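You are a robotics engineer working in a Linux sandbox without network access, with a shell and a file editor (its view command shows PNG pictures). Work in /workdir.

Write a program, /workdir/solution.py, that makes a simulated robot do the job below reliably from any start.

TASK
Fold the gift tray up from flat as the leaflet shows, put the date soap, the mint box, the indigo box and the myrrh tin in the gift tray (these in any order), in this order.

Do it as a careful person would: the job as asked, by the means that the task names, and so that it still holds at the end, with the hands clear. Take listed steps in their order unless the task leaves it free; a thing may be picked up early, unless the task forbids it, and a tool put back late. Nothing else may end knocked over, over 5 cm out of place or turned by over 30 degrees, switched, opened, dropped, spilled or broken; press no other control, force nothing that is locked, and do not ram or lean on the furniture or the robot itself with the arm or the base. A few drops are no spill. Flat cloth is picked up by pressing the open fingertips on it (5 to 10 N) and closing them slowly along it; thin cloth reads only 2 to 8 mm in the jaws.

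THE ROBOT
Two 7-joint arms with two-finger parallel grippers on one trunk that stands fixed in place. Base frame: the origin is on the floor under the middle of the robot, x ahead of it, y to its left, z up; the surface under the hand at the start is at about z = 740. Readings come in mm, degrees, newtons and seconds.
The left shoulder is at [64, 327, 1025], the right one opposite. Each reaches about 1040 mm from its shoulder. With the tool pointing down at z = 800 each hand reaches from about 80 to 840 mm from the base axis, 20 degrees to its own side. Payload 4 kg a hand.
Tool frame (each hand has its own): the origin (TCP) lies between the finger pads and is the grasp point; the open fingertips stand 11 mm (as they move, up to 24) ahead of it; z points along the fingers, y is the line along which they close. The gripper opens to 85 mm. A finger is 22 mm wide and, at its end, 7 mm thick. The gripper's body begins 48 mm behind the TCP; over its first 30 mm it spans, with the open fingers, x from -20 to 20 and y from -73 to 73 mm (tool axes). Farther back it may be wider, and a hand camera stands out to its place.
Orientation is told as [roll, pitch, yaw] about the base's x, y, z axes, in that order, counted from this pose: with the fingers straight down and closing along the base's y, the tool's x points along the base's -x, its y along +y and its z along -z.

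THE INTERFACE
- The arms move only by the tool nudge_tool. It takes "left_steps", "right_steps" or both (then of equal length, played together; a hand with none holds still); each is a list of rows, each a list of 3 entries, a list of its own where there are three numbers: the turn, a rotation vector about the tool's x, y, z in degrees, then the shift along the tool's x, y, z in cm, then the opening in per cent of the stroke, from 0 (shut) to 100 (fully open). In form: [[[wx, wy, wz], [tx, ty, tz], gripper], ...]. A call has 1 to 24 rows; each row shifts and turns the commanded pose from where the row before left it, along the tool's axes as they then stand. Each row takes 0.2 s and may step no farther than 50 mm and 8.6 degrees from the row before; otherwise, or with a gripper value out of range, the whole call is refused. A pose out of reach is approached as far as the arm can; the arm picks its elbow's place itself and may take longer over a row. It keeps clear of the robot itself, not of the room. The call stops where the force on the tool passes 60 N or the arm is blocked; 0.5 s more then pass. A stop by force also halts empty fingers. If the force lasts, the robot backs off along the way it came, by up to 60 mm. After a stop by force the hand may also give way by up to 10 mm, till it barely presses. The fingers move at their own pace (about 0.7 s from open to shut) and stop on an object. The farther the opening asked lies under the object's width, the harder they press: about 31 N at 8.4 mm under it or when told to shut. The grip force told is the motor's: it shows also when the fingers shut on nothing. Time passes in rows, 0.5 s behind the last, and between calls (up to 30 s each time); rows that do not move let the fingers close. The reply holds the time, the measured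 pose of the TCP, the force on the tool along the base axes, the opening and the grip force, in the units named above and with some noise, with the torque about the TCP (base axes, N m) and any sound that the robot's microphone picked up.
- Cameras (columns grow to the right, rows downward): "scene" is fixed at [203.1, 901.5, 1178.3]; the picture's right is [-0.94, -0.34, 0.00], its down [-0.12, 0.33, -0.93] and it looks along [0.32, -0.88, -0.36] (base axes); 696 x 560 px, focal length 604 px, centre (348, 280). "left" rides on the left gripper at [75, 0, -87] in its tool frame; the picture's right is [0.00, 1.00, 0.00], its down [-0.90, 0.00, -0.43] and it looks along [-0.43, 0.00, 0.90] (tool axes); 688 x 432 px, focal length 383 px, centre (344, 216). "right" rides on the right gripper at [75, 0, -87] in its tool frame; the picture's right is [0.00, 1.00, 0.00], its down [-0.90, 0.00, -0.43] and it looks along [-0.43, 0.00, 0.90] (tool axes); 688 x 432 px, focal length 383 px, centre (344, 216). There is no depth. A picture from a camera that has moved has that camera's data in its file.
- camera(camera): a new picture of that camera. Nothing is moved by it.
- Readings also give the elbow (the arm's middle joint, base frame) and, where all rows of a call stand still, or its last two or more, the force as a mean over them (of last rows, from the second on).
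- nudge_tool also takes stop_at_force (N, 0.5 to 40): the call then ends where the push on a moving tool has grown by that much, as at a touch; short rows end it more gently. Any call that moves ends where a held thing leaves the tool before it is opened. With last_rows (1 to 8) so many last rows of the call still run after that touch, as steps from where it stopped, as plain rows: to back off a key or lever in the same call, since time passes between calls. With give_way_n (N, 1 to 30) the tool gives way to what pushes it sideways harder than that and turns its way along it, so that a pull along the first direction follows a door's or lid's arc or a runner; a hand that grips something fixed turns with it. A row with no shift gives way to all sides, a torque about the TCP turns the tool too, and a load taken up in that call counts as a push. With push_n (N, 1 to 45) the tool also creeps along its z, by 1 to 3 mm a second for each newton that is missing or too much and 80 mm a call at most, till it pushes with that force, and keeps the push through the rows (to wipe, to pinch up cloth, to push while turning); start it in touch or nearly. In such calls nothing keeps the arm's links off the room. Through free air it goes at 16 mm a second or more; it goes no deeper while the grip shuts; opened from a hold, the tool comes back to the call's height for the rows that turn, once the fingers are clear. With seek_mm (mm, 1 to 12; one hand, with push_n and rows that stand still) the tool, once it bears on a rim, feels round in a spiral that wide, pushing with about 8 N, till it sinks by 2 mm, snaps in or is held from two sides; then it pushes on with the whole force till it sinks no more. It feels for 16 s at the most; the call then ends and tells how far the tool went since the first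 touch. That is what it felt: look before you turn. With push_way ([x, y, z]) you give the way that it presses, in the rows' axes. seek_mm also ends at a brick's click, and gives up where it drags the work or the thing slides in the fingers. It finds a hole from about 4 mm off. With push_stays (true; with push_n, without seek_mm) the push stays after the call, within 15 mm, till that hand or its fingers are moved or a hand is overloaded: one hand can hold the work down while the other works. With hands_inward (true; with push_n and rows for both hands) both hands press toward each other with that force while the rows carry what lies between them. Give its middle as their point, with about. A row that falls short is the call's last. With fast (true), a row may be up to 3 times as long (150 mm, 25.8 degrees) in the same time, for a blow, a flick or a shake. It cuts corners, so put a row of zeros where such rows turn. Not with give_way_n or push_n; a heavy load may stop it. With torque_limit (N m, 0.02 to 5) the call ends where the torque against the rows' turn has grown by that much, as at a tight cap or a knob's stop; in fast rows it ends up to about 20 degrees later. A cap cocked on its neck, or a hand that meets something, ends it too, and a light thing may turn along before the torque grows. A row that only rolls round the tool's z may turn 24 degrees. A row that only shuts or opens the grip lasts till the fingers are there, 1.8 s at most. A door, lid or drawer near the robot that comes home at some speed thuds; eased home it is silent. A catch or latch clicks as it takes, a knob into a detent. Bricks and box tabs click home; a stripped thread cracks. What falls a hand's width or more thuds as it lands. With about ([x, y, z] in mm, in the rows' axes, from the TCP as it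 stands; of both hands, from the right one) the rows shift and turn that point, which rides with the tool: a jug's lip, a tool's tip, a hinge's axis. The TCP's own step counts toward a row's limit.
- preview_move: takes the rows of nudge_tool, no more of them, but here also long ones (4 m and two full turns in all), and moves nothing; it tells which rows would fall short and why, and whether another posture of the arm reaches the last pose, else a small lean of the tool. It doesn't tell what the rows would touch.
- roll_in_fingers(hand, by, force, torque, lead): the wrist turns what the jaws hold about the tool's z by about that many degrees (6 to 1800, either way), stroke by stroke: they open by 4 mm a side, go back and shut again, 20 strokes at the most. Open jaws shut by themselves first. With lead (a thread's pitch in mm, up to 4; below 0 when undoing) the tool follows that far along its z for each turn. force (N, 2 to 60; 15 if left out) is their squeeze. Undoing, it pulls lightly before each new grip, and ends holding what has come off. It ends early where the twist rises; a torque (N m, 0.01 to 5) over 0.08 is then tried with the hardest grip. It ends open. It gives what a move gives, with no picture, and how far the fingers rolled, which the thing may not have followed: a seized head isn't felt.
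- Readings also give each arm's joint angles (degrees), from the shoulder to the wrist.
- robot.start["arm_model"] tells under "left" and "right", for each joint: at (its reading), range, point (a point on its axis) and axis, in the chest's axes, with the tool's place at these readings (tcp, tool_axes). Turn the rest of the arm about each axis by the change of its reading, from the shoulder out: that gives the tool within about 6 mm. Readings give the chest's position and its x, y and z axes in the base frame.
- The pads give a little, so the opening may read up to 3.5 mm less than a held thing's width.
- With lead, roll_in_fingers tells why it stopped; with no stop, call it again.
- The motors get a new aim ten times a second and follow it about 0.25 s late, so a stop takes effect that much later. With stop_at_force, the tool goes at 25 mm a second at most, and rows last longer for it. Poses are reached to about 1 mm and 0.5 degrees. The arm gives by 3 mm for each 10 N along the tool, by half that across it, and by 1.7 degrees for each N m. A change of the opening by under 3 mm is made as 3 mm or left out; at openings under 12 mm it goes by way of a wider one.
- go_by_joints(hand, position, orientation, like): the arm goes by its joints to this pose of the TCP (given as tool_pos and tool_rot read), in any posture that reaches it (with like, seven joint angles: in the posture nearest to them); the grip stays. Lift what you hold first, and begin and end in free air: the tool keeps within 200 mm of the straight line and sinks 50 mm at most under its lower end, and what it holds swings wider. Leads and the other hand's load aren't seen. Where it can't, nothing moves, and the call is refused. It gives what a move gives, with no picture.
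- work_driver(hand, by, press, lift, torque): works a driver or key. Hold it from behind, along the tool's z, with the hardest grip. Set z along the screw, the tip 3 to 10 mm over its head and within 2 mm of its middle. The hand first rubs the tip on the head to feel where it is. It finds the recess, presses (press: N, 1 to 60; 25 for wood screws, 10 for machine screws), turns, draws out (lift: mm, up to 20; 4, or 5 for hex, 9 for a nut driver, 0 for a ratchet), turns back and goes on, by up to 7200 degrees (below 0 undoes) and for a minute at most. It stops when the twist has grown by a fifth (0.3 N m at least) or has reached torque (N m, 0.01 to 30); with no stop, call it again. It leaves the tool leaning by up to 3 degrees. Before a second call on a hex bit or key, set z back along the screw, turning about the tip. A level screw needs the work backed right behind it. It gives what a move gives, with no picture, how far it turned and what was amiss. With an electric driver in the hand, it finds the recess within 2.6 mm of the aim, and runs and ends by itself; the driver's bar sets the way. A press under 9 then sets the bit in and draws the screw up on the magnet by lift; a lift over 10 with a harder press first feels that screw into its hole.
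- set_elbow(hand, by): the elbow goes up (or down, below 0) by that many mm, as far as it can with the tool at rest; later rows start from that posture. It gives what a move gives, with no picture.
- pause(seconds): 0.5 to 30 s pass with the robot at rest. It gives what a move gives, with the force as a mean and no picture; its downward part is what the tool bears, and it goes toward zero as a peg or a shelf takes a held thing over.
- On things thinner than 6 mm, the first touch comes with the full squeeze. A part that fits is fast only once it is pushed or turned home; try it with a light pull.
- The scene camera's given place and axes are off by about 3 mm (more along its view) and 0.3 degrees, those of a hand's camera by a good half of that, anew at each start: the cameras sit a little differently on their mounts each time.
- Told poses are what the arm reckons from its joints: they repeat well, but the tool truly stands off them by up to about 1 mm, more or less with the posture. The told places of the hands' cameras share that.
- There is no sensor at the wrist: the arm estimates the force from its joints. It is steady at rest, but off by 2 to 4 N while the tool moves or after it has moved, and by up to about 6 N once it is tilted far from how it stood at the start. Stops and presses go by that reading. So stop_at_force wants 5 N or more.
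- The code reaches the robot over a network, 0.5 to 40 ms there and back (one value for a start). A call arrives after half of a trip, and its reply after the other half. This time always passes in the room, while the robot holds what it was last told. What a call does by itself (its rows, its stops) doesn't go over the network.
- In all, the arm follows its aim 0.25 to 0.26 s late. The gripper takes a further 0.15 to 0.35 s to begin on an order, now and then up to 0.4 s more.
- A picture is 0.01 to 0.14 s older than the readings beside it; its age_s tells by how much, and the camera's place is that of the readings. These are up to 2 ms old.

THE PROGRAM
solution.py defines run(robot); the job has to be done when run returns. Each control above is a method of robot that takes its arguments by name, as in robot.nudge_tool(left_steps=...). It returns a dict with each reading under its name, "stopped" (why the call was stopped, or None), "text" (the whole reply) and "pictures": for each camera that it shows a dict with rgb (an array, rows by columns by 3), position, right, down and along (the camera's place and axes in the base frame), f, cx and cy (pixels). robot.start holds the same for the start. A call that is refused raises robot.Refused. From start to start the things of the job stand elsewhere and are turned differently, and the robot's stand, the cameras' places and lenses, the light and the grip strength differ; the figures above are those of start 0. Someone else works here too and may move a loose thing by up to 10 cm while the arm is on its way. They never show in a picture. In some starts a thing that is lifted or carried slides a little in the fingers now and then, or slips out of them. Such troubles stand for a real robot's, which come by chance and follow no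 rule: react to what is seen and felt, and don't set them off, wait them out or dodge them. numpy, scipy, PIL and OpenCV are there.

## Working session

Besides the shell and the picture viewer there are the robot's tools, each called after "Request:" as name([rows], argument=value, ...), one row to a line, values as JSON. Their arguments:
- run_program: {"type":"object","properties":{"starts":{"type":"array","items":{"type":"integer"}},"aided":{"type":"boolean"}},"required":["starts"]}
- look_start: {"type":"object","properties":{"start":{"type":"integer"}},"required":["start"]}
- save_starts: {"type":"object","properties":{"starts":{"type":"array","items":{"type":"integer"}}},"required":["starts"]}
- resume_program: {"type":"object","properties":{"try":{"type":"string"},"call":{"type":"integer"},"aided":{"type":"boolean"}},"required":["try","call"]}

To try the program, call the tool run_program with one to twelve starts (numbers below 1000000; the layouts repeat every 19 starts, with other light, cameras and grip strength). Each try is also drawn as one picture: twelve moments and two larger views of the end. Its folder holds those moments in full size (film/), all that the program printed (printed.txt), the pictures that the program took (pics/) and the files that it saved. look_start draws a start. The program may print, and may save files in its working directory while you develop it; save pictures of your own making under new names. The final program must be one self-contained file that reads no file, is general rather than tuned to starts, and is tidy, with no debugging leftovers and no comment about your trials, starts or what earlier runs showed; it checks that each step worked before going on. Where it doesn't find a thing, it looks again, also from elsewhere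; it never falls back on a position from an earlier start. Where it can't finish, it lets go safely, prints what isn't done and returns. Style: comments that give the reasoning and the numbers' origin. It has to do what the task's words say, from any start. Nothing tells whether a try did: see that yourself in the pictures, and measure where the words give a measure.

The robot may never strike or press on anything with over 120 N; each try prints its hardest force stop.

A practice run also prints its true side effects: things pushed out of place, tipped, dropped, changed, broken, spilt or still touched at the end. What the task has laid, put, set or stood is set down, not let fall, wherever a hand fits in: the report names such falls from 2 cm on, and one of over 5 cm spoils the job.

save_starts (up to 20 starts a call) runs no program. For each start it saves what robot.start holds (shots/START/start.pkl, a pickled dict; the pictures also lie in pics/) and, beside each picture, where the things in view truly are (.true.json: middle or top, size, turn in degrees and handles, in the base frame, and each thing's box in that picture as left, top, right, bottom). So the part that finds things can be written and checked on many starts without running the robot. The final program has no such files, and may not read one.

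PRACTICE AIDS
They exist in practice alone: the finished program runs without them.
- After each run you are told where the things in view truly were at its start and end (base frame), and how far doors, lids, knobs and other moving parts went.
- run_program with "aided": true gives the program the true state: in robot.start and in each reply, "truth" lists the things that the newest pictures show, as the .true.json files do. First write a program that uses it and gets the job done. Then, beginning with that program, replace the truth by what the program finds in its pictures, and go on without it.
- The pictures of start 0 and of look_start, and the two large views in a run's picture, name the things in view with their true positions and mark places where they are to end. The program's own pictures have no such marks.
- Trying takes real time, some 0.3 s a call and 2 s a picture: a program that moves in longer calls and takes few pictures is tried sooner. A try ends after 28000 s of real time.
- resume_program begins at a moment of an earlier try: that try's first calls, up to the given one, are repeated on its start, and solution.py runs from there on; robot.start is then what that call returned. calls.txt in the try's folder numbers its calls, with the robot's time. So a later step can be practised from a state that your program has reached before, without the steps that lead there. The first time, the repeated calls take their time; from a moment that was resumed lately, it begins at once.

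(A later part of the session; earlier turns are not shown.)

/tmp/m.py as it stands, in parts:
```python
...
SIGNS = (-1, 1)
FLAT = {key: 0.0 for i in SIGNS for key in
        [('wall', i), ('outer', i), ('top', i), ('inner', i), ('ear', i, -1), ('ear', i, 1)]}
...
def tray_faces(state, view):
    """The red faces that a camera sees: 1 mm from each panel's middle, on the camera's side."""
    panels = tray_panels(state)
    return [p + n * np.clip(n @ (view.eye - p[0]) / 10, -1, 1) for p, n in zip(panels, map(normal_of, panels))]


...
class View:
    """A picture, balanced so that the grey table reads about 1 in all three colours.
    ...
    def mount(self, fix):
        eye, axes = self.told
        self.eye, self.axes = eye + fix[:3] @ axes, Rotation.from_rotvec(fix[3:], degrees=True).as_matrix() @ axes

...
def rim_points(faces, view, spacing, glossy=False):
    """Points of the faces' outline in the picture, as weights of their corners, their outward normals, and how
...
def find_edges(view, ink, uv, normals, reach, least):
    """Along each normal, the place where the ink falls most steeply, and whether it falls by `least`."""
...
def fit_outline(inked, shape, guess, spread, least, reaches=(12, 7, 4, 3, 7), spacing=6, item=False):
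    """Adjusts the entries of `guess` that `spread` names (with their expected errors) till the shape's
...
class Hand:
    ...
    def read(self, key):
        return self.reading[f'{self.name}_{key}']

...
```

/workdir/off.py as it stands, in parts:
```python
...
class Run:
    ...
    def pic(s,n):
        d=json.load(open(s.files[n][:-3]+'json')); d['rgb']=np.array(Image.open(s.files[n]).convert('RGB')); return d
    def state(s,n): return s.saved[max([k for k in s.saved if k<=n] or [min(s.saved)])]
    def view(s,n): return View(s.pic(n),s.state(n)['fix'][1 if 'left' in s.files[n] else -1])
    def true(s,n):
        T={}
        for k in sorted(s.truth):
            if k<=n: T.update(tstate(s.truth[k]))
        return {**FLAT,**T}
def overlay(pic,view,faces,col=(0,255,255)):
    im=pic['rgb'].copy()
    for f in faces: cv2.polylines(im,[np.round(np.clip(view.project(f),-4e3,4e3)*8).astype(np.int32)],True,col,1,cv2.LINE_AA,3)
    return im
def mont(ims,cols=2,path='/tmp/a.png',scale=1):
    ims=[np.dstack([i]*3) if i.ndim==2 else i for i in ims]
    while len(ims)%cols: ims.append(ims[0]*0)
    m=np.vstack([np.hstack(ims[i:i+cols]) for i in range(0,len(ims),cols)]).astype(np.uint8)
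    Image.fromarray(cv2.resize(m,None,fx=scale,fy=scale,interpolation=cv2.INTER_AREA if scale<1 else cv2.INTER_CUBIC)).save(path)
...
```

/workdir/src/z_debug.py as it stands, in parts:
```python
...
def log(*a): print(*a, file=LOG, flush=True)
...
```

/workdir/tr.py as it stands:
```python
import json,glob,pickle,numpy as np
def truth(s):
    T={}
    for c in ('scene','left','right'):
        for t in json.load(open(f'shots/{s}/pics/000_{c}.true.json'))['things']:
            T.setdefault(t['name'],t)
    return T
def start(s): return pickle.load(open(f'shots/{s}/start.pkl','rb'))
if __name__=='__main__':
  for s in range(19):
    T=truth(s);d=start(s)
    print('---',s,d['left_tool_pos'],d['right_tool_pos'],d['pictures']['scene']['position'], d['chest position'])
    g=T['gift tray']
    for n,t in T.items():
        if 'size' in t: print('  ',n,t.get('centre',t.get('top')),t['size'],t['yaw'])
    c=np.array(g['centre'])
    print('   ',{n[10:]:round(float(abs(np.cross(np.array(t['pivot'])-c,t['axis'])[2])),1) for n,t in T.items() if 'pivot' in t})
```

Request:
resume_program(try="045_start45", call=421, aided=true)

```text
start 45: the program ran to its end; ended at 749 s after 5 calls; force stops 0; side effects: gift tray is still touched; picture: runs/050_start45/film.png
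truly, at the start (base frame, mm): gift tray middle [585.0, -18.0, 741.0], turned -118.0 degrees; date soap middle [482.0, 251.0, 757.0], turned 158.0 degrees; gift tray inside top [588.0, -20.0, 742.0], turned -118.0 degrees; mint box middle [658.0, 224.0, 762.0], turned 104.0 degrees; indigo box middle [684.0, -411.0, 755.0], turned 62.0 degrees; myrrh tin middle [784.0, -265.0, 756.0], turned -113.0 degrees; gift tray left front ear middle [569.0, 142.0, 741.0], turned to 0.0 degrees (shut 90.0, open 0.0); gift tray right inner wall middle [495.0, -184.0, 741.0], turned to 0.0 degrees (shut 90.0, open 0.0); gift tray right wall top middle [508.0, -159.0, 741.0], turned to 0.0 degrees (shut 90.0, open 0.0); gift tray right outer wall middle [522.0, -134.0, 741.0], turned to 0.0 degrees (shut 90.0, open 0.0); gift tray right back ear middle [601.0, -178.0, 741.0], turned to 0.0 degrees (shut 90.0, open 0.0); gift tray right front ear middle [442.0, -92.0, 741.0], turned to 0.0 degrees (shut 90.0, open 0.0); gift tray left wall top middle [661.0, 123.0, 741.0], turned to 0.0 degrees (shut 90.0, open 0.0); gift tray front wall middle [504.0, 26.0, 741.0], turned to 0.0 degrees (shut 90.0, open 0.0); gift tray left outer wall middle [648.0, 98.0, 741.0], turned to 0.0 degrees (shut 90.0, open 0.0); gift tray left inner wall middle [675.0, 147.0, 741.0], turned to 0.0 degrees (shut 90.0, open 0.0)
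truly, at the end (base frame, mm): gift tray middle [460.0, -10.0, 741.0], turned -95.0 degrees; date soap middle [486.0, 354.0, 757.0], turned 159.0 degrees; gift tray inside top [464.0, -10.0, 742.0], turned -95.0 degrees; mint box middle [667.0, 297.0, 762.0], turned 104.0 degrees; indigo box middle [684.0, -411.0, 755.0], turned 62.0 degrees; myrrh tin middle [784.0, -265.0, 756.0], turned -113.0 degrees; gift tray left wall top middle [470.0, 93.0, 793.0], turned to 85.3 degrees (shut 90.0, open 0.0); gift tray right inner wall middle [450.0, -110.0, 767.0], turned to 89.5 degrees (shut 90.0, open 0.0); gift tray right outer wall middle [450.0, -116.0, 767.0], turned to 89.5 degrees (shut 90.0, open 0.0); gift tray right wall top middle [450.0, -113.0, 793.0], turned to 89.7 degrees (shut 90.0, open 0.0); gift tray right front ear middle [412.0, -110.0, 767.0], turned to 89.6 degrees (shut 90.0, open 0.0); gift tray left inner wall middle [470.0, 90.0, 768.0], turned to 93.9 degrees (shut 90.0, open 0.0); gift tray left outer wall middle [470.0, 96.0, 767.0], turned to 89.5 degrees (shut 90.0, open 0.0); gift tray front wall middle [393.0, -4.0, 767.0], turned to 87.3 degrees (shut 90.0, open 0.0); gift tray right back ear middle [487.0, -117.0, 766.0], turned to 89.6 degrees (shut 90.0, open 0.0); gift tray left front ear middle [432.0, 97.0, 767.0], turned to 89.6 degrees (shut 90.0, open 0.0)
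truly, parts that move: gift tray left front ear turns from 90 (shut) to 0 (open) degrees: 0 at the start, -39.1 to 150.1 on the way, 89.6 at the end; gift tray right inner wall turns from 90 (shut) to 0 (open) degrees: 0 at the start, 0 to 101.3 on the way, 89.5 at the end; gift tray right wall top turns from 90 (shut) to 0 (open) degrees: 0 at the start, 0 to 103.4 on the way, 89.7 at the end; gift tray right outer wall turns from 90 (shut) to 0 (open) degrees: 0 at the start, 0 to 90.4 on the way, 89.5 at the end; gift tray right back ear turns from 90 (shut) to 0 (open) degrees: 0 at the start, -27.7 to 147 on the way, 89.6 at the end; gift tray right front ear turns from 90 (shut) to 0 (open) degrees: 0 at the start, -39.1 to 148.5 on the way, 89.6 at the end; gift tray left wall top turns from 90 (shut) to 0 (open) degrees: 0 at the start, 0 to 103.9 on the way, 85.3 at the end; gift tray front wall turns from 90 (shut) to 0 (open) degrees: 0 at the start, 0 to 152.4 on the way, 87.3 at the end
```

```bash
cd /workdir && cat $(ls -d runs/* | tail -1)/log.txt | cut -c1-200
```

```text
[421 0s] start 6.9 |  | F [ 2 -4 -6] [-3 -1 19]
[422 745s] seq 10 17 10.6 | x=460 y=-10 yaw=-5 t+=82 i+=97 o+=90 e-+=90 e++=90 i-=90 o-=90 t-=90 e--=90 w-=87 | F [0 4 0] [-3 -1 19]
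[423 746s] seq 0 17 6.3 | x=460 y=-10 yaw=-5 i+=97 t+=84 o+=90 e-+=90 e++=90 i-=90 o-=90 t-=90 e--=90 w-=87 | F [-2 -2  1] [-3 -1 19]
[424 747s] seq 10 15 10.6 | x=460 y=-10 yaw=-5 i+=95 o+=90 t+=84 e-+=90 e++=90 i-=90 o-=90 t-=90 e--=90 w-=87 | F [-1  4 -2] [-3 -1 19]
[425 748s] seq 25 15 25.7 | x=460 y=-10 yaw=-5 i+=95 o+=90 t+=84 e-+=90 e++=90 i-=90 o-=90 t-=90 e--=90 w-=87 | F [-1  3 -2] [-3 -1 19]
[426 749s] up | x=460 y=-10 yaw=-5 t+=85 i-=90 o-=90 t-=90 e--=90 i+=94 o+=90 w-=87 e+-=90 e-+=90 | F [-3  1 -3] [-3 -1 19]
```

```bash
cd /workdir && grep -vE "squeeze|survey" runs/046_start54/log.txt | sed -n 1,60p | cut -c1-215 | sed -n 14,52p
```

```text
[105 174s] rim 13.9 37.8 | x=353 y=-13 yaw=-6 | F [-2  4 15] [ 0  2 -1]
[115 193s] track w+=25/20 x=350.8/354 y=-13.6/-14 yaw=-5.8/-6 q=1.00 e=0.2,0.3
[121 200s] track w+=24 x=352.7/354 y=-12.4/-14 yaw=-6.3/-6 q=0.98 e=0.3,0.4
[127 213s] track w+=26/20 x=350.8/354 y=-13.3/-14 yaw=-5.6/-6 q=1.00 e=0.3,0.3
[127 213s] rim 12.6 38.9 | x=354 y=-14 yaw=-6 w+=20 | F [-2  4 21] [2 1 1]
[137 242s] track w-=84/86 e-+=-12/-1 w+=26/20 x=353.4/355 y=-14.4/-15 yaw=-5.5/-6 q=0.94 e=0.4,0.3
[146 267s] track w-=101/92 e--=-1/-24 e-+=-12/-24 w+=26/20 x=350.9/355 y=-14.7/-15 yaw=-4.9/-6 q=0.95 e=0.3,0.3
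[154 275s] track w-=101 e--=-4/-24 e-+=-24/-24 w+=27 x=355.2/355 y=-13.6/-15 yaw=-5.7/-6 q=0.96 e=0.4,0.4
[160 288s] track w-=102/92 e--=-0/-24 e-+=-12/-24 w+=26/20 x=350.5/355 y=-14.3/-15 yaw=-4.8/-6 q=0.96 e=0.3,0.3
[169 316s] track w-=102/92 e-+=-12/-24 w+=87/91 e+-=-24/-23 e++=-12/-23 x=351.1/355 y=-14.7/-15 yaw=-5.1/-6 q=0.95 e=0.3,0.3
[177 323s] track w-=102 e--=-1/-24 e-+=-22/-24 w+=91 e+-=-25/-23 e++=-21/-23 x=353.3/355 y=-13.9/-15 yaw=-6.1/-6 q=0.96 e=0.4,0.4
[186 339s] track w-=101/92 e--=-0/-24 e-+=-24/-24 w+=90/90 e+-=-24/-23 e++=-23/-23 x=390.9/391 y=-18.7/-20 yaw=-7.3/-7 q=0.90 e=0.2,0.3
[192 350s] track w-=102/92 e-+=-24/-24 w+=87/90 e+-=-24/-23 e++=-23/-23 x=386.9/391 y=-19.4/-20 yaw=-6.1/-7 q=0.96 e=0.3,0.3
[206 391s] track w-=102/84 e--=85/90 e-+=-24/-24 w+=81/86 e+-=85/82 e++=-23/-23 x=383.5/393 y=-19.5/-19 yaw=-4.0/-7 q=0.74 e=0.4,0.4
[214 399s] track w-=101 e--=85/90 e-+=-26/-24 w+=86 e+-=85/82 e++=-22 x=391.9/393 y=-18.2/-19 yaw=-6.9/-7 q=0.81 e=0.3,0.4
[220 412s] track w-=102/86 e--=85/88 e-+=-30/-24 w+=82/86 e+-=85/82 e++=-27 x=388.6/392 y=-18.1/-19 yaw=-7.0/-7 q=0.93 e=0.2,0.3
[234 453s] track w-=102/86 e--=85/88 e-+=85/89 w+=80/86 e+-=85/82 e++=85/83 x=388.4/392 y=-16.8/-19 yaw=-8.5/-7 q=0.91 e=0.4,0.4
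[242 461s] track w-=102 e--=85/88 e-+=85/89 w+=87 e+-=86/82 e++=85/83 x=391.6/392 y=-17.6/-19 yaw=-7.2/-7 q=0.98 e=0.3,0.4
[244 464s] track w-=102/86 e--=85/88 e-+=85/89 w+=77/86 e+-=85/82 e++=85/83 x=385.1/392 y=-17.8/-19 yaw=-4.8/-7 q=0.93 e=0.4,0.4
[255 486s] track w-=102/86 o-=10/8 e--=85/88 e-+=85/88 w+=81/90 e+-=85/82 e++=85/82 x=385.1/393 y=-14.2/-15 yaw=-3.4/-5 q=0.90 e=0.4,0.4
[255 486s] trouble close the right end the end flap stays flat | x=393 y=-15 yaw=-5 e+-=82 e--=88 o-=8 w+=90 w-=86 e-+=88 e++=82 | F [-2  0 -1] [2 0 1]
[261 491s] track w-=102 o-=9/8 e--=83/88 e-+=85/88 w+=91 e+-=85/82 e++=85/82 x=392.6/393 y=-14.6/-15 yaw=-5.6/-5 q=0.99 e=0.3,0.5
[263 494s] track w-=102/86 o-=11/8 e--=83/88 e-+=85/88 w+=89/90 e+-=85/82 e++=85/82 x=391.2/393 y=-14.7/-15 yaw=-5.3/-5 q=0.71 e=0.7,0.3
[273 515s] track w-=102/86 o-=22/20 e--=83/88 e-+=85/88 w+=83/89 e+-=86/83 e++=85/82 x=386.0/392 y=-14.9/-15 yaw=-3.8/-5 q=0.77 e=0.9,0.4
[279 526s] track w-=102/86 o-=22 e--=83/88 e-+=85/88 w+=81/89 e+-=86/83 e++=85/82 x=384.3/392 y=-14.7/-16 yaw=-3.2/-5 q=0.91 e=0.4,0.4
[283 541s] pinched 2.4 | x=392 y=-16 yaw=-5 o-=88 e--=89 e+-=89 e-+=88 w-=86 e++=82 w+=86 | F [-4  4 20] [ 0 -1  0]
[292 557s] track w-=102/86 o-=25 t-=49/47 e--=83/89 e-+=85/88 w+=77/86 e+-=85/82 e++=85/82 x=385.3/393 y=-15.1/-16 yaw=-2.8/-5 q=0.86 e=0.5,0.6
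[297 571s] rolled | x=393 y=-16 yaw=-5 t-=103 i-=49 o-=90 e--=90 e+-=90 e-+=88 w-=86 e++=82 w+=86 | F [-4  4 20] [3 1 2]
   TEXT 307 heard: click, click
[310 587s] pressed 2 | x=393 y=-18 yaw=-4 t-=87 i-=92 o-=90 e--=90 e+-=90 e-+=88 w-=87 e++=82 w+=87 | F [-4  4 20] [-1  1  1]
[315 591s] track w-=102/87 o-=85/90 t-=90/87 i-=90/92 e--=90/90 e-+=85/88 w+=76/87 e+-=90/90 e++=85/82 x=383.8/393 y=-14.9/-18 yaw=-4.4/-4 q=0.89 e=0.2,0.3
[321 598s] track w-=102 o-=90/90 t-=90/87 i-=90/92 e--=90/90 e-+=85/88 w+=89 e+-=90/90 e++=86/82 x=393.6/393 y=-15.6/-18 yaw=-4.3/-4 q=0.99 e=0.3,0.4
[323 601s] track w-=102/87 o-=90/90 t-=90/87 i-=90/92 e--=90 e-+=85/88 w+=82/87 e+-=90 e++=85/82 x=388.6/393 y=-16.8/-18 yaw=-4.6/-4 q=0.86 e=0.2,0.3
[333 624s] track w-=102/87 o-=90 t-=90/87 i-=90/92 e--=90 e-+=85/87 w+=83/90 o+=24/25 e+-=90/90 e++=85/86 x=382.7/388 y=-16.4/-18 yaw=-6.3/-4 q=0.96 e=0.3,0.5
[339 634s] track w-=102/87 o-=90/90 t-=90/87 i-=90/92 e--=90/90 e-+=85 w+=84/90 o+=24 e+-=90/90 e++=85/86 x=383.3/388 y=-16.6/-18 yaw=-6.2/-4 q=0.94 e=0.3,0.5
[343 648s] pinched 2.4 | x=388 y=-18 yaw=-4 o+=87 i-=92 e-+=89 e++=90 o-=90 t-=87 e--=90 e+-=90 | F [ 0  2 -1] [ 0 -1 21]
[351 664s] track w-=102/87 o-=90/90 t-=90/87 i-=90/92 e--=90/90 e-+=85 w+=84/89 o+=23 t+=51/47 e+-=90/90 e++=85/83 x=385.1/389 y=-15.5/-18 yaw=-6.8/-5 q=0.92 e=0.4,0.6
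[355 679s] rolled | x=389 y=-18 yaw=-5 t+=104 i+=53 o+=90 e-+=90 e++=90 i-=92 o-=90 t-=87 e--=90 e+-=90 | F [-2 -5 -2] [ 0 -1 21]
   TEXT 364 heard: click, click
```

```bash
cd /workdir && grep -vE "squeeze|survey" runs/046_start54/log.txt | sed -n 1,14p | cut -c1-235; grep -h calibrated runs/04[4-6]*/log.txt | cut -c1-90; cat off.py | head -50; python - <<'E'
from tr import truth
for k in range(19):
    g=truth(k)['gift tray']; print(k,g['yaw'],g.get('size'),end=' | ')
E
```

```text
[14 18s] track x=403.3/404 y=-78.5/-79 yaw=9.6/10 q=0.98 e=0.2,0.3
[16 22s] close look mint box [523.3 171.4 -29.2] [521.0, 173.0, 762.0] -29.0 0 [-29.4   0. ]
[19 27s] gripped mint box 42 41.1 22.6 | x=404 y=-79 yaw=10 | F [ 0 -2  1] [0 0 0]
[22 30s] set down 14.8 39.9 18.3 | x=404 y=-79 yaw=10 | F [-2 -2  0] [0 0 0]
[28 36s] track x=403.3/404 y=-79.1/-79 yaw=9.9/10 q=0.98 e=0.3,0.4
[37 54s] track x=361.4/365 y=-12.8/-12 yaw=-8.5/-9 q=0.98 e=0.3,0.3
[48 73s] track x=361.0/360 y=-13.4/-13 yaw=-7.6/-7 q=0.92 e=0.3,0.3
[57 88s] track x=355.4/354 y=-13.3/-13 yaw=-6.5/-6 q=0.92 e=0.3,0.3
[75 121s] calibrated x=353.5/354 y=-13.2/-13 yaw=-6.4/-6 0.83 [0.5, -1.41, -0.31, -0.01, 0.05, 0.01] [1.25, 0.12, 0.23, -0.04, -0.02, -0.13] [247.   0. 740.] -6.4
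[77 121s] track x=352.4/354 y=-12.0/-13 yaw=-6.6/-6 q=0.99 e=0.2,0.4
[86 138s] track x=353.6/353 y=-12.7/-13 yaw=-6.4/-6 q=0.92 e=0.3,0.3
[97 157s] track x=349.5/353 y=-12.6/-13 yaw=-5.8/-6 q=0.96 e=0.2,0.3
[105 174s] track x=349.7/353 y=-12.6/-13 yaw=-5.8/-6 q=0.99 e=0.3,0.3
[105 174s] rim 13.9 37.8 | x=353 y=-13 yaw=-6 | F [-2  4 15] [ 0  2 -1]
[85 119s] calibrated x=340.6/340 y=-3.4/-4 yaw=-2.6/-3 0.95 [-1.32, -1.98, -3.04, -0.09, 0
[80 118s] calibrated x=375.1/375 y=-7.9/-9 yaw=-2.7/-3 0.91 [-0.88, -2.94, -5.01, -0.17, -
[74 123s] calibrated x=485.0/485 y=10.9/12 yaw=6.4/6 0.94 [-0.31, 0.39, 1.58, 0.09, 0.06, 
[74 110s] calibrated x=353.2/353 y=11.4/12 yaw=5.3/5 0.89 [-1.24, -2.63, -2.68, -0.14, 0.0
[50 98s] calibrated x=462.2/462 y=-11.4/-11 yaw=-6.2/-6 0.95 [0.46, -1.58, 1.01, -0.03, 0.
[97 137s] calibrated x=464.6/465 y=-8.4/-8 yaw=-5.3/-5 0.92 [0.55, -2.35, -1.58, -0.07, -0
[116 158s] calibrated x=469.5/470 y=4.5/5 yaw=2.9/3 0.96 [0.07, -0.59, -0.06, -0.02, -0.06
[126 191s] calibrated x=460.1/460 y=11.0/11 yaw=6.5/6 0.94 [-0.78, -1.9, -0.91, -0.05, 0.0
[55 80s] calibrated x=364.6/364 y=0.8/1 yaw=0.1/0 0.92 [-0.03, -0.01, -1.0, 0.06, 0.1, -0.
[78 120s] calibrated x=319.7/319 y=-0.0/0 yaw=-2.1/-2 0.94 [0.27, -0.52, -2.54, 0.02, -0.0
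[69 96s] calibrated x=412.7/411 y=1.6/2 yaw=4.9/5 0.94 [0.09, -2.38, 1.23, -0.08, -0.02, 0
[50 83s] calibrated x=374.4/374 y=15.4/15 yaw=7.7/8 0.9 [0.99, -1.23, -0.13, -0.05, 0.01, 
[52 82s] calibrated x=442.4/442 y=11.6/11 yaw=6.7/7 0.95 [-0.63, -2.03, 4.14, -0.03, 0.03,
[75 121s] calibrated x=353.5/354 y=-13.2/-13 yaw=-6.4/-6 0.83 [0.5, -1.41, -0.31, -0.01, 0
[80 136s] calibrated x=472.9/473 y=2.8/3 yaw=1.4/2 0.96 [1.19, 0.04, -0.57, 0.01, -0.02, -
# offline helpers
import glob,json,pickle,re,sys
from PIL import Image
src=''.join(open(f).read() for f in sorted(glob.glob('/workdir/src/[a-e]_*.py'))); open('/tmp/m.py','w').write(src); exec(compile(src,'/tmp/m.py','exec'))
np.set_printoptions(suppress=True,precision=1,linewidth=200)
_z=open('/workdir/src/z_debug.py').read(); exec(_z[_z.index('def tstate'):_z.index('def note')])
class Run:
    def __init__(s,name):
        s.dir=glob.glob(f'/workdir/runs/{name}*')[0] if not glob.glob(f'/workdir/runs/{name}') else f'/workdir/runs/{name}'
        calls=[int(l.split()[0]) for l in open(s.dir+'/calls.txt') if 'camera' in l]
        files=sorted((f for f in glob.glob(s.dir+'/pics/*.png') if '/000_' not in f),key=lambda f:int(f.split('/')[-1].split('_')[0]))
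        s.files=dict(zip(calls[-len(files):],files)); s.truth,s.saved=pickle.load(open(s.dir+'/truth.pkl','rb'))
    def pic(s,n):
        d=json.load(open(s.files[n][:-3]+'json')); d['rgb']=np.array(Image.open(s.files[n]).convert('RGB')); return d
    def state(s,n): return s.saved[max([k for k in s.saved if k<=n] or [min(s.saved)])]
    def view(s,n): return View(s.pic(n),s.state(n)['fix'][1 if 'left' in s.files[n] else -1])
    def true(s,n):
        T={}
        for k in sorted(s.truth):
            if k<=n: T.update(tstate(s.truth[k]))
        return {**FLAT,**T}
def overlay(pic,view,faces,col=(0,255,255)):
    im=pic['rgb'].copy()
    for f in faces: cv2.polylines(im,[np.round(np.clip(view.project(f),-4e3,4e3)*8).astype(np.int32)],True,col,1,cv2.LINE_AA,3)
    return im
def mont(ims,cols=2,path='/tmp/a.png',scale=1):
    ims=[np.dstack([i]*3) if i.ndim==2 else i for i in ims]
    while len(ims)%cols: ims.append(ims[0]*0)
    m=np.vstack([np.hstack(ims[i:i+cols]) for i in range(0,len(ims),cols)]).astype(np.uint8)
    Image.fromarray(cv2.resize(m,None,fx=scale,fy=scale,interpolation=cv2.INTER_AREA if scale<1 else cv2.INTER_CUBIC)).save(path)
def calib(R):
    L=open(R.dir+'/log.txt').read()
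    n=int(re.search(r'\[(\d+) \d+s\] calibrated',L)[1]); ns=[k for k in R.files if k<=n][-6:]
    views=[(1 if 'left' in R.files[k] else -1,View(R.pic(k))) for k in ns]; sides={id(v):s for s,v in views}
    def faces(state, view):
        view.mount(np.array([state[sides[id(view)], i] for i in range(6)], float)); return tray_faces(state, view)
    spread = {(side, i): error for side in SIGNS for i, error in enumerate((2, 2, 3, 0.2, 0.2, 0.2))}
    st,share,_=fit_outline([(v,v.rim) for _,v in views],faces,{**R.state(n)['tray'],**FLAT,**dict.fromkeys(spread,0)},dict(spread,x=10,y=10,yaw=5),.4,spacing=20)
    fix={s:np.array([st[s,i] for i in range(6)]) for s in SIGNS}
    for k in R.saved:
        if k>=n: R.saved[k]['fix']=fix
    return L
def marks(R,n,st=None):
    v=R.view(n); im=R.pic(n)['rgb'].copy(); st=st or R.true(n)
    st,q,_=fit_outline([(v,v.rim)],tray_faces,st,dict(x=10,y=10,yaw=5),0.4)
    faces=tray_faces(st,v); w,nn,_=rim_points(faces,v,6); uv=v.project(w@np.vstack(faces)); t,f=find_edges(v,v.rim,uv,nn,3,0.4)
    for p,ok in zip(uv,f): cv2.circle(im,tuple(int(x) for x in np.round(p)),2,(0,255,0) if ok else (0,0,255),-1)
    cv2.putText(im,f'{n} {q:.2f}',(300,420),0,0.7,(255,255,255),2)
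    return im
0 -82.0 [211.0, 132.0, 2.0] | 1 -78.0 [211.0, 132.0, 2.0] | 2 -78.0 [211.0, 132.0, 2.0] | 3 19.0 [211.0, 132.0, 2.0] | 4 99.0 [211.0, 132.0, 2.0] | 5 80.0 [211.0, 132.0, 2.0] | 6 80.0 [211.0, 132.0, 2.0] | 7 -118.0 [211.0, 132.0, 2.0] | 8 -116.0 [211.0, 132.0, 2.0] | 9 -85.0 [211.0, 132.0, 2.0] | 10 -85.0 [211.0, 132.0, 2.0] | 11 -54.0 [211.0, 132.0, 2.0] | 12 -86.0 [211.0, 132.0, 2.0] | 13 -46.0 [211.0, 132.0, 2.0] | 14 60.0 [211.0, 132.0, 2.0] | 15 -92.0 [211.0, 132.0, 2.0] | 16 100.0 [211.0, 132.0, 2.0] | 17 -88.0 [211.0, 132.0, 2.0] | 18 -95.0 [211.0, 132.0, 2.0] | 
```

```bash
cd /workdir && cat > /tmp/t.py <<'E'
from off import *
R=Run('046_start54')
ns=[k for k in R.files if k<=75][-6:]
print(ns,[R.files[k][-14:] for k in ns],[R.pic(k).get('age_s') for k in ns+[97,105]])
ims=[]
for n in ns[3:]+[97,105,146]:
    v=R.view(max(n,75)) if 0 else View(R.pic(n),R.state(80)['fix'][-1])
    st=R.true(n)
    ims.append(overlay(R.pic(n),v,tray_faces(st,v)))
    s,q,_=fit_outline([(v,v.rim)],tray_faces,st,dict(x=10,y=10,yaw=5),0.4); print(n,s['x'],s['y'],s['yaw'],q,st['x'],st['y'],st['yaw'])
mont(ims,2)
E
./py /tmp/t.py
```

```text
[61, 63, 65, 69, 71, 73] ['s/076_left.png', 's/078_left.png', 's/081_left.png', '/086_right.png', '/088_right.png', '/091_right.png'] [0.042, 0.019, 0.033, 0.029, 0.02, 0.044, 0.02, 0.03]
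69 351.0200354451231 -12.319685040337852 -5.924287209092525 0.9813084112149533 354.0 -13.0 -6.0
71 353.0109046126291 -14.025262384294956 -6.380323981132402 0.7821782178217822 354.0 -13.0 -6.0
73 353.24058000122056 -13.783541355718665 -6.077262350584541 0.7672955974842768 354.0 -13.0 -6.0
97 349.54207447577573 -12.572982537429363 -5.788265642179896 0.9636363636363636 353.0 -13.0 -6.0
105 349.7433511761615 -12.538210309768154 -5.807308003299603 0.9905660377358491 353.0 -13.0 -6.0
146 353.1171383661461 -14.715811272440273 -5.723425973855576 1.0 355.0 -15.0 -6.0
```

View /tmp/a.png

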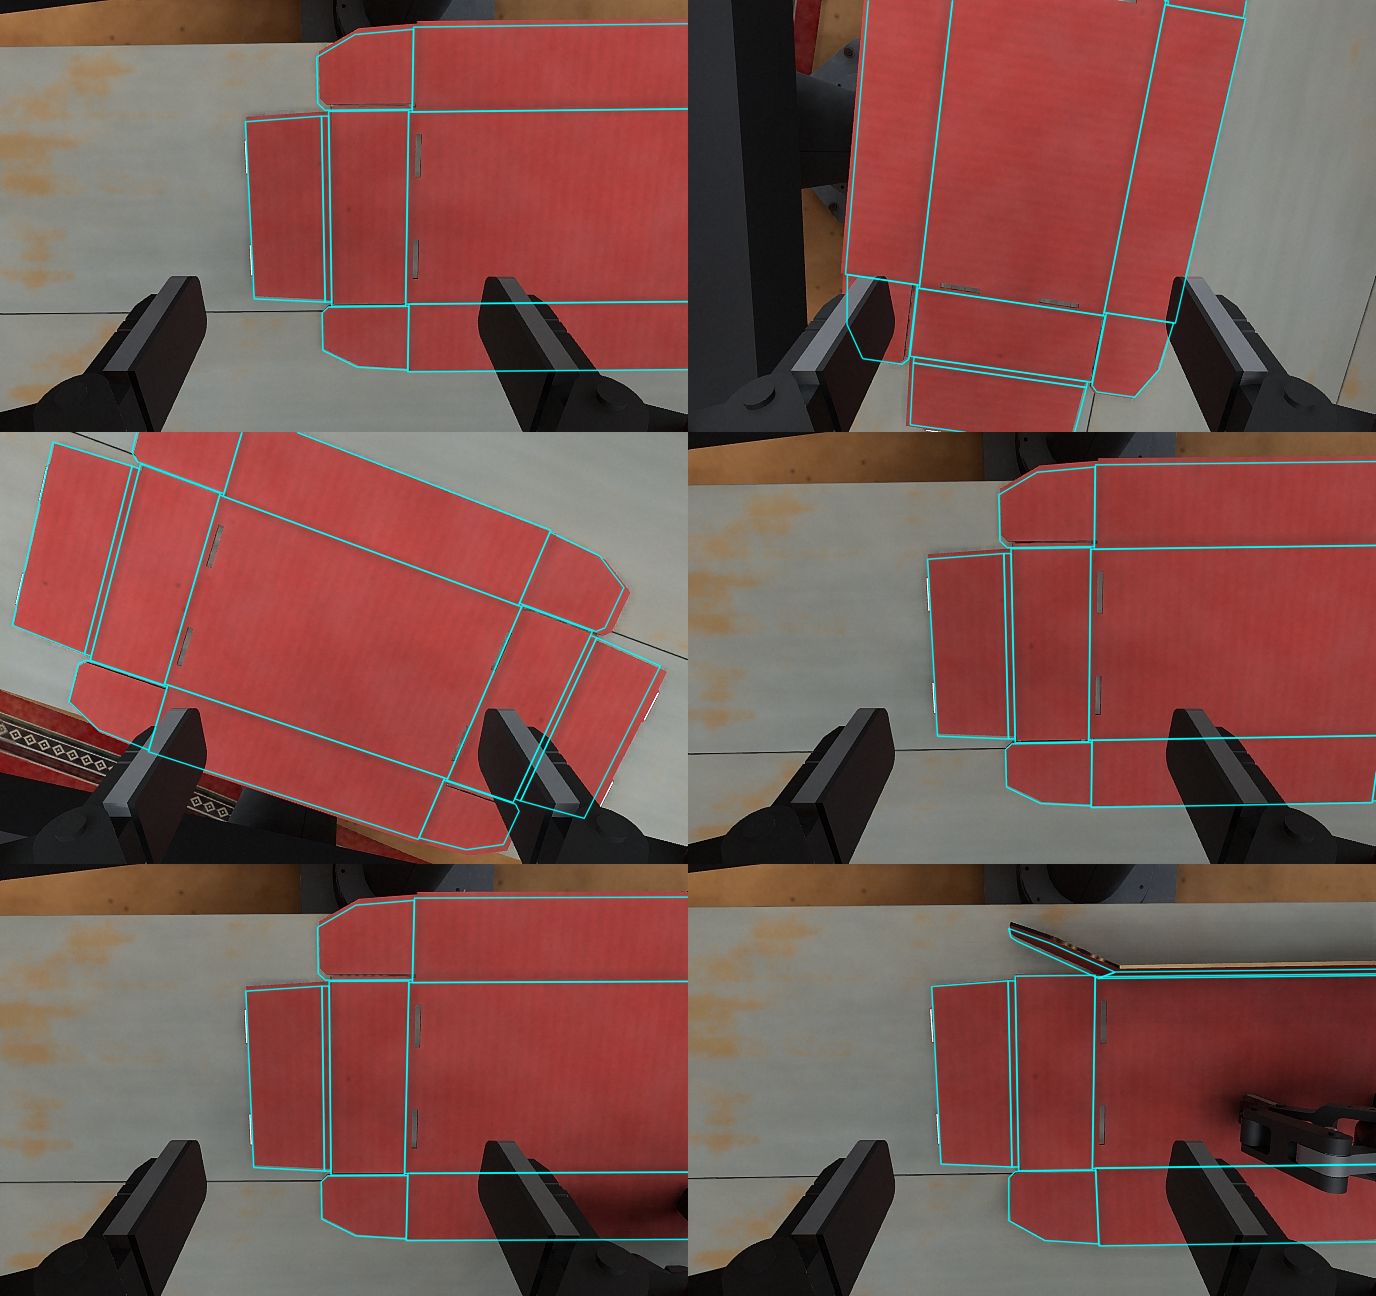

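```bash
cd /workdir && cat > /tmp/t.py <<'E'
from off import *
import off
def project(self, points):
    q = (points - self.eye) @ self.axes.T
    q = q[..., :2] / np.maximum(q[..., 2:], 1.0)
    return self.centre + self.focus*(1+self.ex[1]/100) * q*(1+self.ex[0]/100*np.minimum((q**2).sum(-1,keepdims=True),2))
View.project=project; View.ex=(0,0)
for name in sorted(os.path.basename(d) for d in glob.glob('runs/04[3-6]*')) if (os:=__import__('os')) else 0:
    R=Run(name); L=open(R.dir+'/log.txt').read()
    m=re.search(r'\[(\d+) \d+s\] calibrated',L)
    if not m: continue
    n=int(m[1]); ns=[k for k in R.files if k<=n][-6:]
    views=[(1 if 'left' in R.files[k] else -1,View(R.pic(k))) for k in ns]; sides={id(v):s for s,v in views}
    def faces(state, view):
        s=sides[id(view)]; view.ex=(state[s,6],state[s,7])
        view.mount(np.array([state[s, i] for i in range(6)], float)); return tray_faces(state, view)
    print(name,[v.focus for _,v in views[::3]])
    for errs in ((2, 2, 3, 0.2, 0.2, 0.2,.001,.001),(2, 2, 3, 0.2, 0.2, 0.2,3,.001),(2, 2, 3, 0.2, 0.2, 0.2,3,1),(3, 3, 4, 0.6, 0.6, 0.6,.001,.001)):
        spread = {(side, i): error for side in SIGNS for i, error in enumerate(errs)}
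        st,share,_=fit_outline([(v,v.rim) for _,v in views],faces,{**R.state(n)['tray'],**FLAT,**dict.fromkeys(spread,0)},dict(spread,x=10,y=10,yaw=5),.4,(12,7,4,3,3,2),spacing=20)
        res=[]
        for s,v in views:
            f=faces(st,v); w,nn,_=rim_points(f,v,6); uv=v.project(w@np.vstack(f)); t,ok=find_edges(v,v.rim,uv,nn,7,.4); res.append(np.sqrt((((t-uv)*nn).sum(1)[ok]**2).mean()))
        print('  ',round(share,2),np.round(res,1),*[np.round([st[s,i] for i in range(8)],2).tolist() for s in (1,-1)])
E
sed -i 's/^for name in .*/import os\nfor name in ["046_start54","046_start53","046_start51","045_start43","045_start40"]:/' /tmp/t.py; ./py /tmp/t.py
```

```text
046_start54 [383.4, 383.4]
   0.68 [0.6 1.  0.6 2.9 2.4 2.3] [0.49, -1.49, -0.56, -0.01, 0.06, 0.03, 0.0, -0.0] [1.14, 0.07, -0.27, -0.03, -0.05, -0.11, -0.0, -0.0]
   0.66 [2.7 1.  0.7 1.1 2.8 0.9] [1.11, -1.05, -0.07, -0.05, -0.03, -0.09, 0.03, -0.0] [0.1, -0.26, 0.75, -0.04, 0.06, -0.16, 1.74, 0.0]
   0.66 [2.7 1.  0.7 1.1 2.8 0.9] [1.12, -1.05, -0.03, -0.04, -0.03, -0.09, 0.1, -0.06] [0.09, -0.27, 0.44, -0.04, 0.06, -0.16, 1.7, 0.15]
   0.82 [0.7 1.1 0.6 0.8 1.3 2.4] [1.72, -1.64, -0.18, 0.09, 0.26, -0.3, 0.0, -0.0] [3.36, 0.42, 1.47, -0.17, 0.43, -0.63, -0.0, 0.0]
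046_start53 [383.4, 383.4]
   0.95 [0.5 0.4 0.7 0.6 0.6 0.5] [-0.63, -2.03, 4.13, -0.03, 0.03, 0.12, 0.0, 0.0] [-1.34, 0.81, 2.95, 0.07, 0.04, 0.05, 0.0, 0.0]
   0.94 [0.6 0.4 0.5 0.7 0.5 0.4] [-0.62, -1.91, 2.95, -0.04, 0.02, 0.09, 1.0, 0.0] [-1.39, 0.88, 2.18, 0.06, 0.04, 0.02, 0.7, 0.0]
   0.94 [0.6 0.4 0.6 0.7 0.5 0.4] [-0.62, -1.93, 1.91, -0.03, 0.03, 0.09, 0.9, 0.47] [-1.39, 0.86, 1.39, 0.07, 0.04, 0.02, 0.61, 0.36]
   0.94 [0.5 0.3 0.6 0.7 0.6 0.5] [-0.52, -2.63, 4.14, 0.06, 0.04, 0.22, 0.0, 0.0] [-1.27, 0.34, 3.05, 0.18, 0.04, 0.11, 0.0, 0.0]
046_start51 [383.4, 383.4]
   0.87 [0.5 0.5 0.8 0.9 0.5 0.6] [1.0, -1.23, -0.17, -0.05, 0.0, 0.12, 0.0, -0.0] [-1.3, 0.16, 4.7, 0.03, 0.02, 0.1, 0.0, 0.0]
   0.89 [0.6 0.6 0.6 0.7 0.6 0.5] [0.93, -1.17, -1.08, -0.06, 0.02, 0.11, 0.84, -0.0] [-1.26, 0.09, 3.11, 0.03, 0.02, 0.11, 1.22, 0.0]
   0.88 [0.6 0.6 0.6 0.6 0.6 0.5] [0.95, -1.17, -0.73, -0.06, 0.02, 0.11, 0.91, -0.18] [-1.26, 0.09, 2.08, 0.04, 0.01, 0.11, 1.08, 0.5]
   0.87 [0.4 0.5 0.8 0.8 0.5 0.6] [1.25, -1.35, -0.25, -0.06, 0.02, 0.28, 0.0, -0.0] [-1.04, -0.25, 4.77, 0.13, 0.04, 0.25, 0.0, 0.0]
045_start43 [383.4, 383.4]
   0.89 [0.5 0.8 0.5 0.5 0.5 0.6] [-1.23, -2.63, -2.68, -0.14, 0.02, -0.01, -0.0, -0.0] [-0.03, 0.97, 1.86, 0.05, 0.06, -0.11, 0.0, 0.0]
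   0.89 [0.6 0.8 0.5 0.8 0.5 0.4] [-1.27, -2.64, -2.69, -0.14, 0.01, 0.0, -0.01, -0.0] [-0.15, 1.06, 1.06, 0.04, 0.05, -0.07, 0.64, 0.0]
   0.89 [0.6 0.8 0.5 0.8 0.5 0.4] [-1.23, -2.65, -1.73, -0.15, 0.01, 0.0, 0.06, -0.41] [-0.14, 1.06, 0.6, 0.04, 0.05, -0.08, 0.58, 0.21]
   0.88 [0.5 0.8 0.5 0.5 0.5 0.6] [-1.31, -2.21, -2.72, -0.21, 0.01, -0.04, 0.0, -0.0] [0.18, 0.62, 1.85, 0.11, 0.1, -0.17, 0.0, 0.0]
045_start40 [383.4, 383.4]
   0.83 [0.3 0.7 0.9 1.4 0.6 0.6] [-0.88, -2.93, -5.01, -0.17, -0.07, 0.02, -0.0, -0.0] [-0.23, 1.03, -0.48, 0.06, 0.03, 0.02, -0.0, -0.0]
   0.83 [0.4 0.8 1.  1.2 0.6 0.6] [-0.99, -2.93, -4.73, -0.17, -0.09, 0.03, -0.25, -0.0] [-0.21, 1.01, -0.4, 0.06, 0.02, 0.02, -0.03, -0.0]
   0.83 [0.4 0.8 1.  1.3 0.6 0.6] [-0.95, -2.93, -2.99, -0.18, -0.08, 0.03, -0.07, -0.77] [-0.2, 1.02, -0.27, 0.06, 0.03, 0.02, -0.01, -0.07]
   0.88 [0.4 0.9 1.  0.9 0.6 0.5] [-1.65, -2.25, -5.09, -0.32, -0.21, 0.08, -0.0, -0.0] [0.22, 0.49, -0.47, 0.18, 0.07, 0.07, 0.0, -0.0]
```

```bash
cd /workdir && cat > /tmp/t.py <<'E'
from off import *
import os
for name in sorted(os.path.basename(d) for d in glob.glob('runs/04[3-6]*')):
    R=Run(name); L=open(R.dir+'/log.txt').read()
    m=re.search(r'\[(\d+) \d+s\] calibrated',L)
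    if not m: continue
    n=int(m[1]); ns=[k for k in R.files if k<=n][-6:]
    views=[(1 if 'left' in R.files[k] else -1,View(R.pic(k))) for k in ns]; sides={id(v):s for s,v in views}
    def faces(state, view):
        s=sides[id(view)]
        view.mount(np.array([state[s, i] for i in range(6)], float)); return tray_faces(state, view)
    print(name)
    for errs,re_ in (((2,2,3,.2,.2,.2),(12,7,4,3,3)),((3, 3, 4, 0.4, 0.4, 0.4),(20,14,10,7,4,3,3))):
        spread = {(side, i): error for side in SIGNS for i, error in enumerate(errs)}
        k0=max(k for k in R.saved if k<ns[0])
        st,share,_=fit_outline([(v,v.rim) for _,v in views],faces,{**R.saved[k0]['tray'],**FLAT,**dict.fromkeys(spread,0)},dict(spread,x=10,y=10,yaw=5),.4,re_,spacing=20)
        res=[]
        for s,v in views:
            f=faces(st,v); w,nn,_=rim_points(f,v,6); uv=v.project(w@np.vstack(f)); t,ok=find_edges(v,v.rim,uv,nn,7,.4); res.append(np.sqrt((((t-uv)*nn).sum(1)[ok]**2).mean()))
        T=R.true(n)
        print('  ',round(share,2),np.round(res,1),np.round([st['x']-T['x'],st['y']-T['y']],1),*[np.round([st[s,i] for i in range(6)],1).tolist() for s in (1,-1)])
E
./py /tmp/t.py
```

```text
043_start14
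   0.92 [1.3 0.8 0.9 0.4 0.5 0.6] [ 0.3 -1.1] [0.6, -0.3, -0.5, 0.0, -0.0, 0.0] [-0.3, 1.0, 0.2, 0.1, 0.0, 0.1]
   0.89 [1.5 0.7 0.8 0.4 0.6 0.6] [ 0.2 -1.2] [1.0, -0.6, -0.6, 0.0, 0.0, 0.0] [-0.4, 0.9, 0.2, 0.1, -0.0, 0.1]
043_start17
   0.88 [0.4 0.4 1.3 0.4 0.9 0.8] [0.5 0. ] [-1.5, -2.1, -0.9, -0.1, 0.0, 0.0] [0.1, -1.0, 1.7, 0.0, 0.0, 0.1]
   0.88 [0.4 0.5 1.1 0.4 0.8 0.8] [0.5 0. ] [-1.7, -2.2, -0.8, -0.1, -0.0, 0.1] [0.3, -1.3, 1.7, 0.1, 0.0, 0.2]
045_start39
   0.95 [0.5 0.6 0.6 0.5 0.8 0.5] [0.6 0.6] [-1.3, -2.0, -3.0, -0.1, 0.0, -0.1] [-1.6, -0.8, 5.4, -0.0, 0.1, 0.0]
   0.95 [0.4 0.6 0.6 0.4 0.8 0.5] [0.6 0.6] [-1.4, -1.9, -3.1, -0.1, 0.0, -0.2] [-1.5, -0.9, 5.4, 0.0, 0.1, -0.0]
045_start40
   0.91 [0.3 0.7 0.9 1.4 0.6 0.5] [0.1 1.1] [-0.9, -2.9, -5.0, -0.2, -0.1, 0.0] [-0.2, 1.0, -0.5, 0.1, 0.0, 0.0]
   0.91 [0.4 0.8 0.9 1.2 0.6 0.5] [0.2 0.9] [-1.4, -2.6, -5.1, -0.2, -0.2, 0.1] [0.1, 0.8, -0.5, 0.1, 0.1, 0.1]
045_start42
   0.9 [0.5 0.5 1.  0.3 0.5 1.7] [ 0.  -1.1] [-0.3, 0.4, 1.6, 0.1, 0.1, 0.2] [-1.6, 0.9, -0.8, 0.1, -0.0, 0.1]
   0.9 [0.5 0.6 0.6 0.3 0.5 1.6] [-0.1 -1.2] [-0.2, -0.6, 1.5, 0.2, 0.1, 0.3] [-2.1, 0.7, -0.6, 0.1, -0.1, 0.3]
045_start43
   0.89 [0.5 0.8 0.5 0.5 0.5 0.6] [ 0.2 -0.6] [-1.2, -2.6, -2.7, -0.1, 0.0, -0.0] [-0.0, 1.0, 1.8, 0.1, 0.1, -0.1]
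   0.89 [0.5 0.8 0.5 0.5 0.5 0.6] [ 0.2 -0.6] [-1.4, -2.5, -2.7, -0.2, 0.0, -0.0] [0.2, 0.8, 1.8, 0.1, 0.1, -0.2]
045_start44
   0.95 [0.6 0.6 0.7 0.5 0.7 0.7] [ 0.2 -0.4] [0.5, -1.6, 1.0, -0.0, 0.1, -0.2] [0.2, 1.8, 0.5, 0.1, -0.0, 0.0]
   0.95 [0.5 0.7 0.5 0.4 0.7 0.7] [ 0.2 -0.4] [0.9, -1.7, 1.1, 0.0, 0.2, -0.3] [0.2, 1.6, 0.5, 0.1, -0.0, -0.0]
045_start45
   0.92 [0.5 0.6 0.6 0.5 0.8 0.7] [-0.4 -0.4] [0.5, -2.3, -1.6, -0.1, -0.1, 0.1] [-1.0, -0.1, -3.1, 0.1, -0.1, 0.0]
   0.92 [0.4 0.6 0.5 0.4 0.8 0.6] [-0.4 -0.5] [0.3, -2.6, -1.6, -0.0, -0.1, 0.2] [-1.4, -0.5, -3.1, 0.1, -0.1, 0.0]
046_start46
   0.95 [0.4 0.4 0.8 0.5 0.5 0.7] [-0.5 -0.5] [0.1, -0.6, -0.1, -0.0, -0.1, -0.1] [-2.1, -0.4, -0.9, 0.0, 0.1, 0.1]
   0.95 [0.4 0.4 0.7 0.5 0.5 0.6] [-0.5 -0.5] [-0.2, -0.7, -0.0, 0.0, -0.1, -0.1] [-1.8, -0.5, -0.9, 0.0, 0.2, 0.1]
046_start47
   0.94 [0.4 0.6 0.6 0.4 0.4 0.7] [ 0.1 -0. ] [-0.8, -1.9, -0.9, -0.1, 0.1, -0.1] [0.2, -1.0, 5.2, 0.0, -0.0, 0.1]
   0.94 [0.4 0.6 0.6 0.4 0.3 0.6] [0.1 0. ] [-0.6, -2.0, -0.9, -0.0, 0.1, -0.1] [0.1, -1.5, 5.3, 0.1, -0.0, 0.1]
046_start48
   0.91 [0.7 0.8 0.7 0.4 0.3 0.6] [ 0.6 -0.2] [-0.0, -0.0, -1.0, 0.1, 0.1, -0.1] [-1.2, 0.7, 0.7, 0.1, 0.1, -0.0]
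   0.92 [0.5 0.7 0.6 0.5 0.3 0.6] [ 0.6 -0.1] [0.4, -0.4, -1.0, 0.1, 0.2, -0.1] [-0.6, 0.3, 0.7, 0.1, 0.3, -0.1]
046_start49
   0.93 [0.9 0.8 0.7 0.5 0.5 0.7] [ 0.7 -0. ] [0.3, -0.5, -2.5, 0.0, -0.1, -0.2] [-0.1, -0.9, 3.4, 0.0, 0.0, -0.1]
   0.93 [0.6 0.8 0.5 0.6 0.5 0.6] [0.8 0.1] [-0.1, -0.7, -2.7, 0.1, -0.1, -0.4] [0.3, -1.4, 3.4, 0.1, 0.1, -0.2]
046_start50
   0.88 [0.7 0.5 1.9 0.5 0.3 1.2] [ 1.7 -0.4] [0.1, -2.4, 1.2, -0.1, -0.0, 0.0] [-1.6, -0.0, -1.5, -0.0, 0.0, -0.0]
   0.87 [0.7 0.5 1.7 0.5 0.3 1.3] [ 1.7 -0.5] [-0.0, -2.5, 1.4, -0.1, -0.0, 0.0] [-1.9, -0.0, -1.6, -0.0, -0.0, -0.0]
046_start51
   0.9 [0.5 0.5 0.7 0.9 0.5 0.6] [0.4 0.4] [1.0, -1.2, -0.1, -0.0, 0.0, 0.1] [-1.3, 0.2, 4.7, 0.0, 0.0, 0.1]
   0.9 [0.4 0.5 0.7 0.8 0.5 0.5] [0.3 0.4] [1.3, -1.4, -0.2, -0.0, 0.0, 0.2] [-1.3, -0.1, 4.8, 0.1, 0.0, 0.2]
046_start53
   0.95 [0.5 0.4 0.7 0.6 0.6 0.5] [0.4 0.6] [-0.6, -2.0, 4.1, -0.0, 0.0, 0.1] [-1.3, 0.8, 2.9, 0.1, 0.0, 0.0]
   0.95 [0.5 0.4 0.6 0.7 0.6 0.5] [0.4 0.6] [-0.6, -2.6, 4.1, 0.1, 0.0, 0.2] [-1.4, 0.5, 3.0, 0.1, 0.0, 0.1]
046_start54
   0.73 [0.9 0.9 0.6 2.4 2.1 2.3] [-0.5 -0.2] [0.5, -1.4, -0.3, -0.0, 0.1, 0.0] [1.3, 0.1, 0.2, -0.0, -0.0, -0.1]
   0.86 [0.9 1.  0.7 1.1 1.4 2.6] [-0.9 -0. ] [1.3, -1.5, -0.1, 0.0, 0.2, -0.2] [2.7, 0.3, 1.3, -0.1, 0.3, -0.5]
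046_start56
   0.95 [1.1 0.7 0.5 0.5 0.3 0.8] [-0.1 -0.2] [1.2, 0.0, -0.6, 0.0, -0.0, -0.2] [0.1, -1.2, -0.8, -0.0, 0.1, -0.1]
   0.95 [0.8 0.7 0.5 0.4 0.3 0.7] [-0.  -0.1] [1.3, 0.0, -0.7, 0.1, 0.0, -0.3] [0.5, -1.4, -0.8, -0.1, 0.2, -0.3]
```

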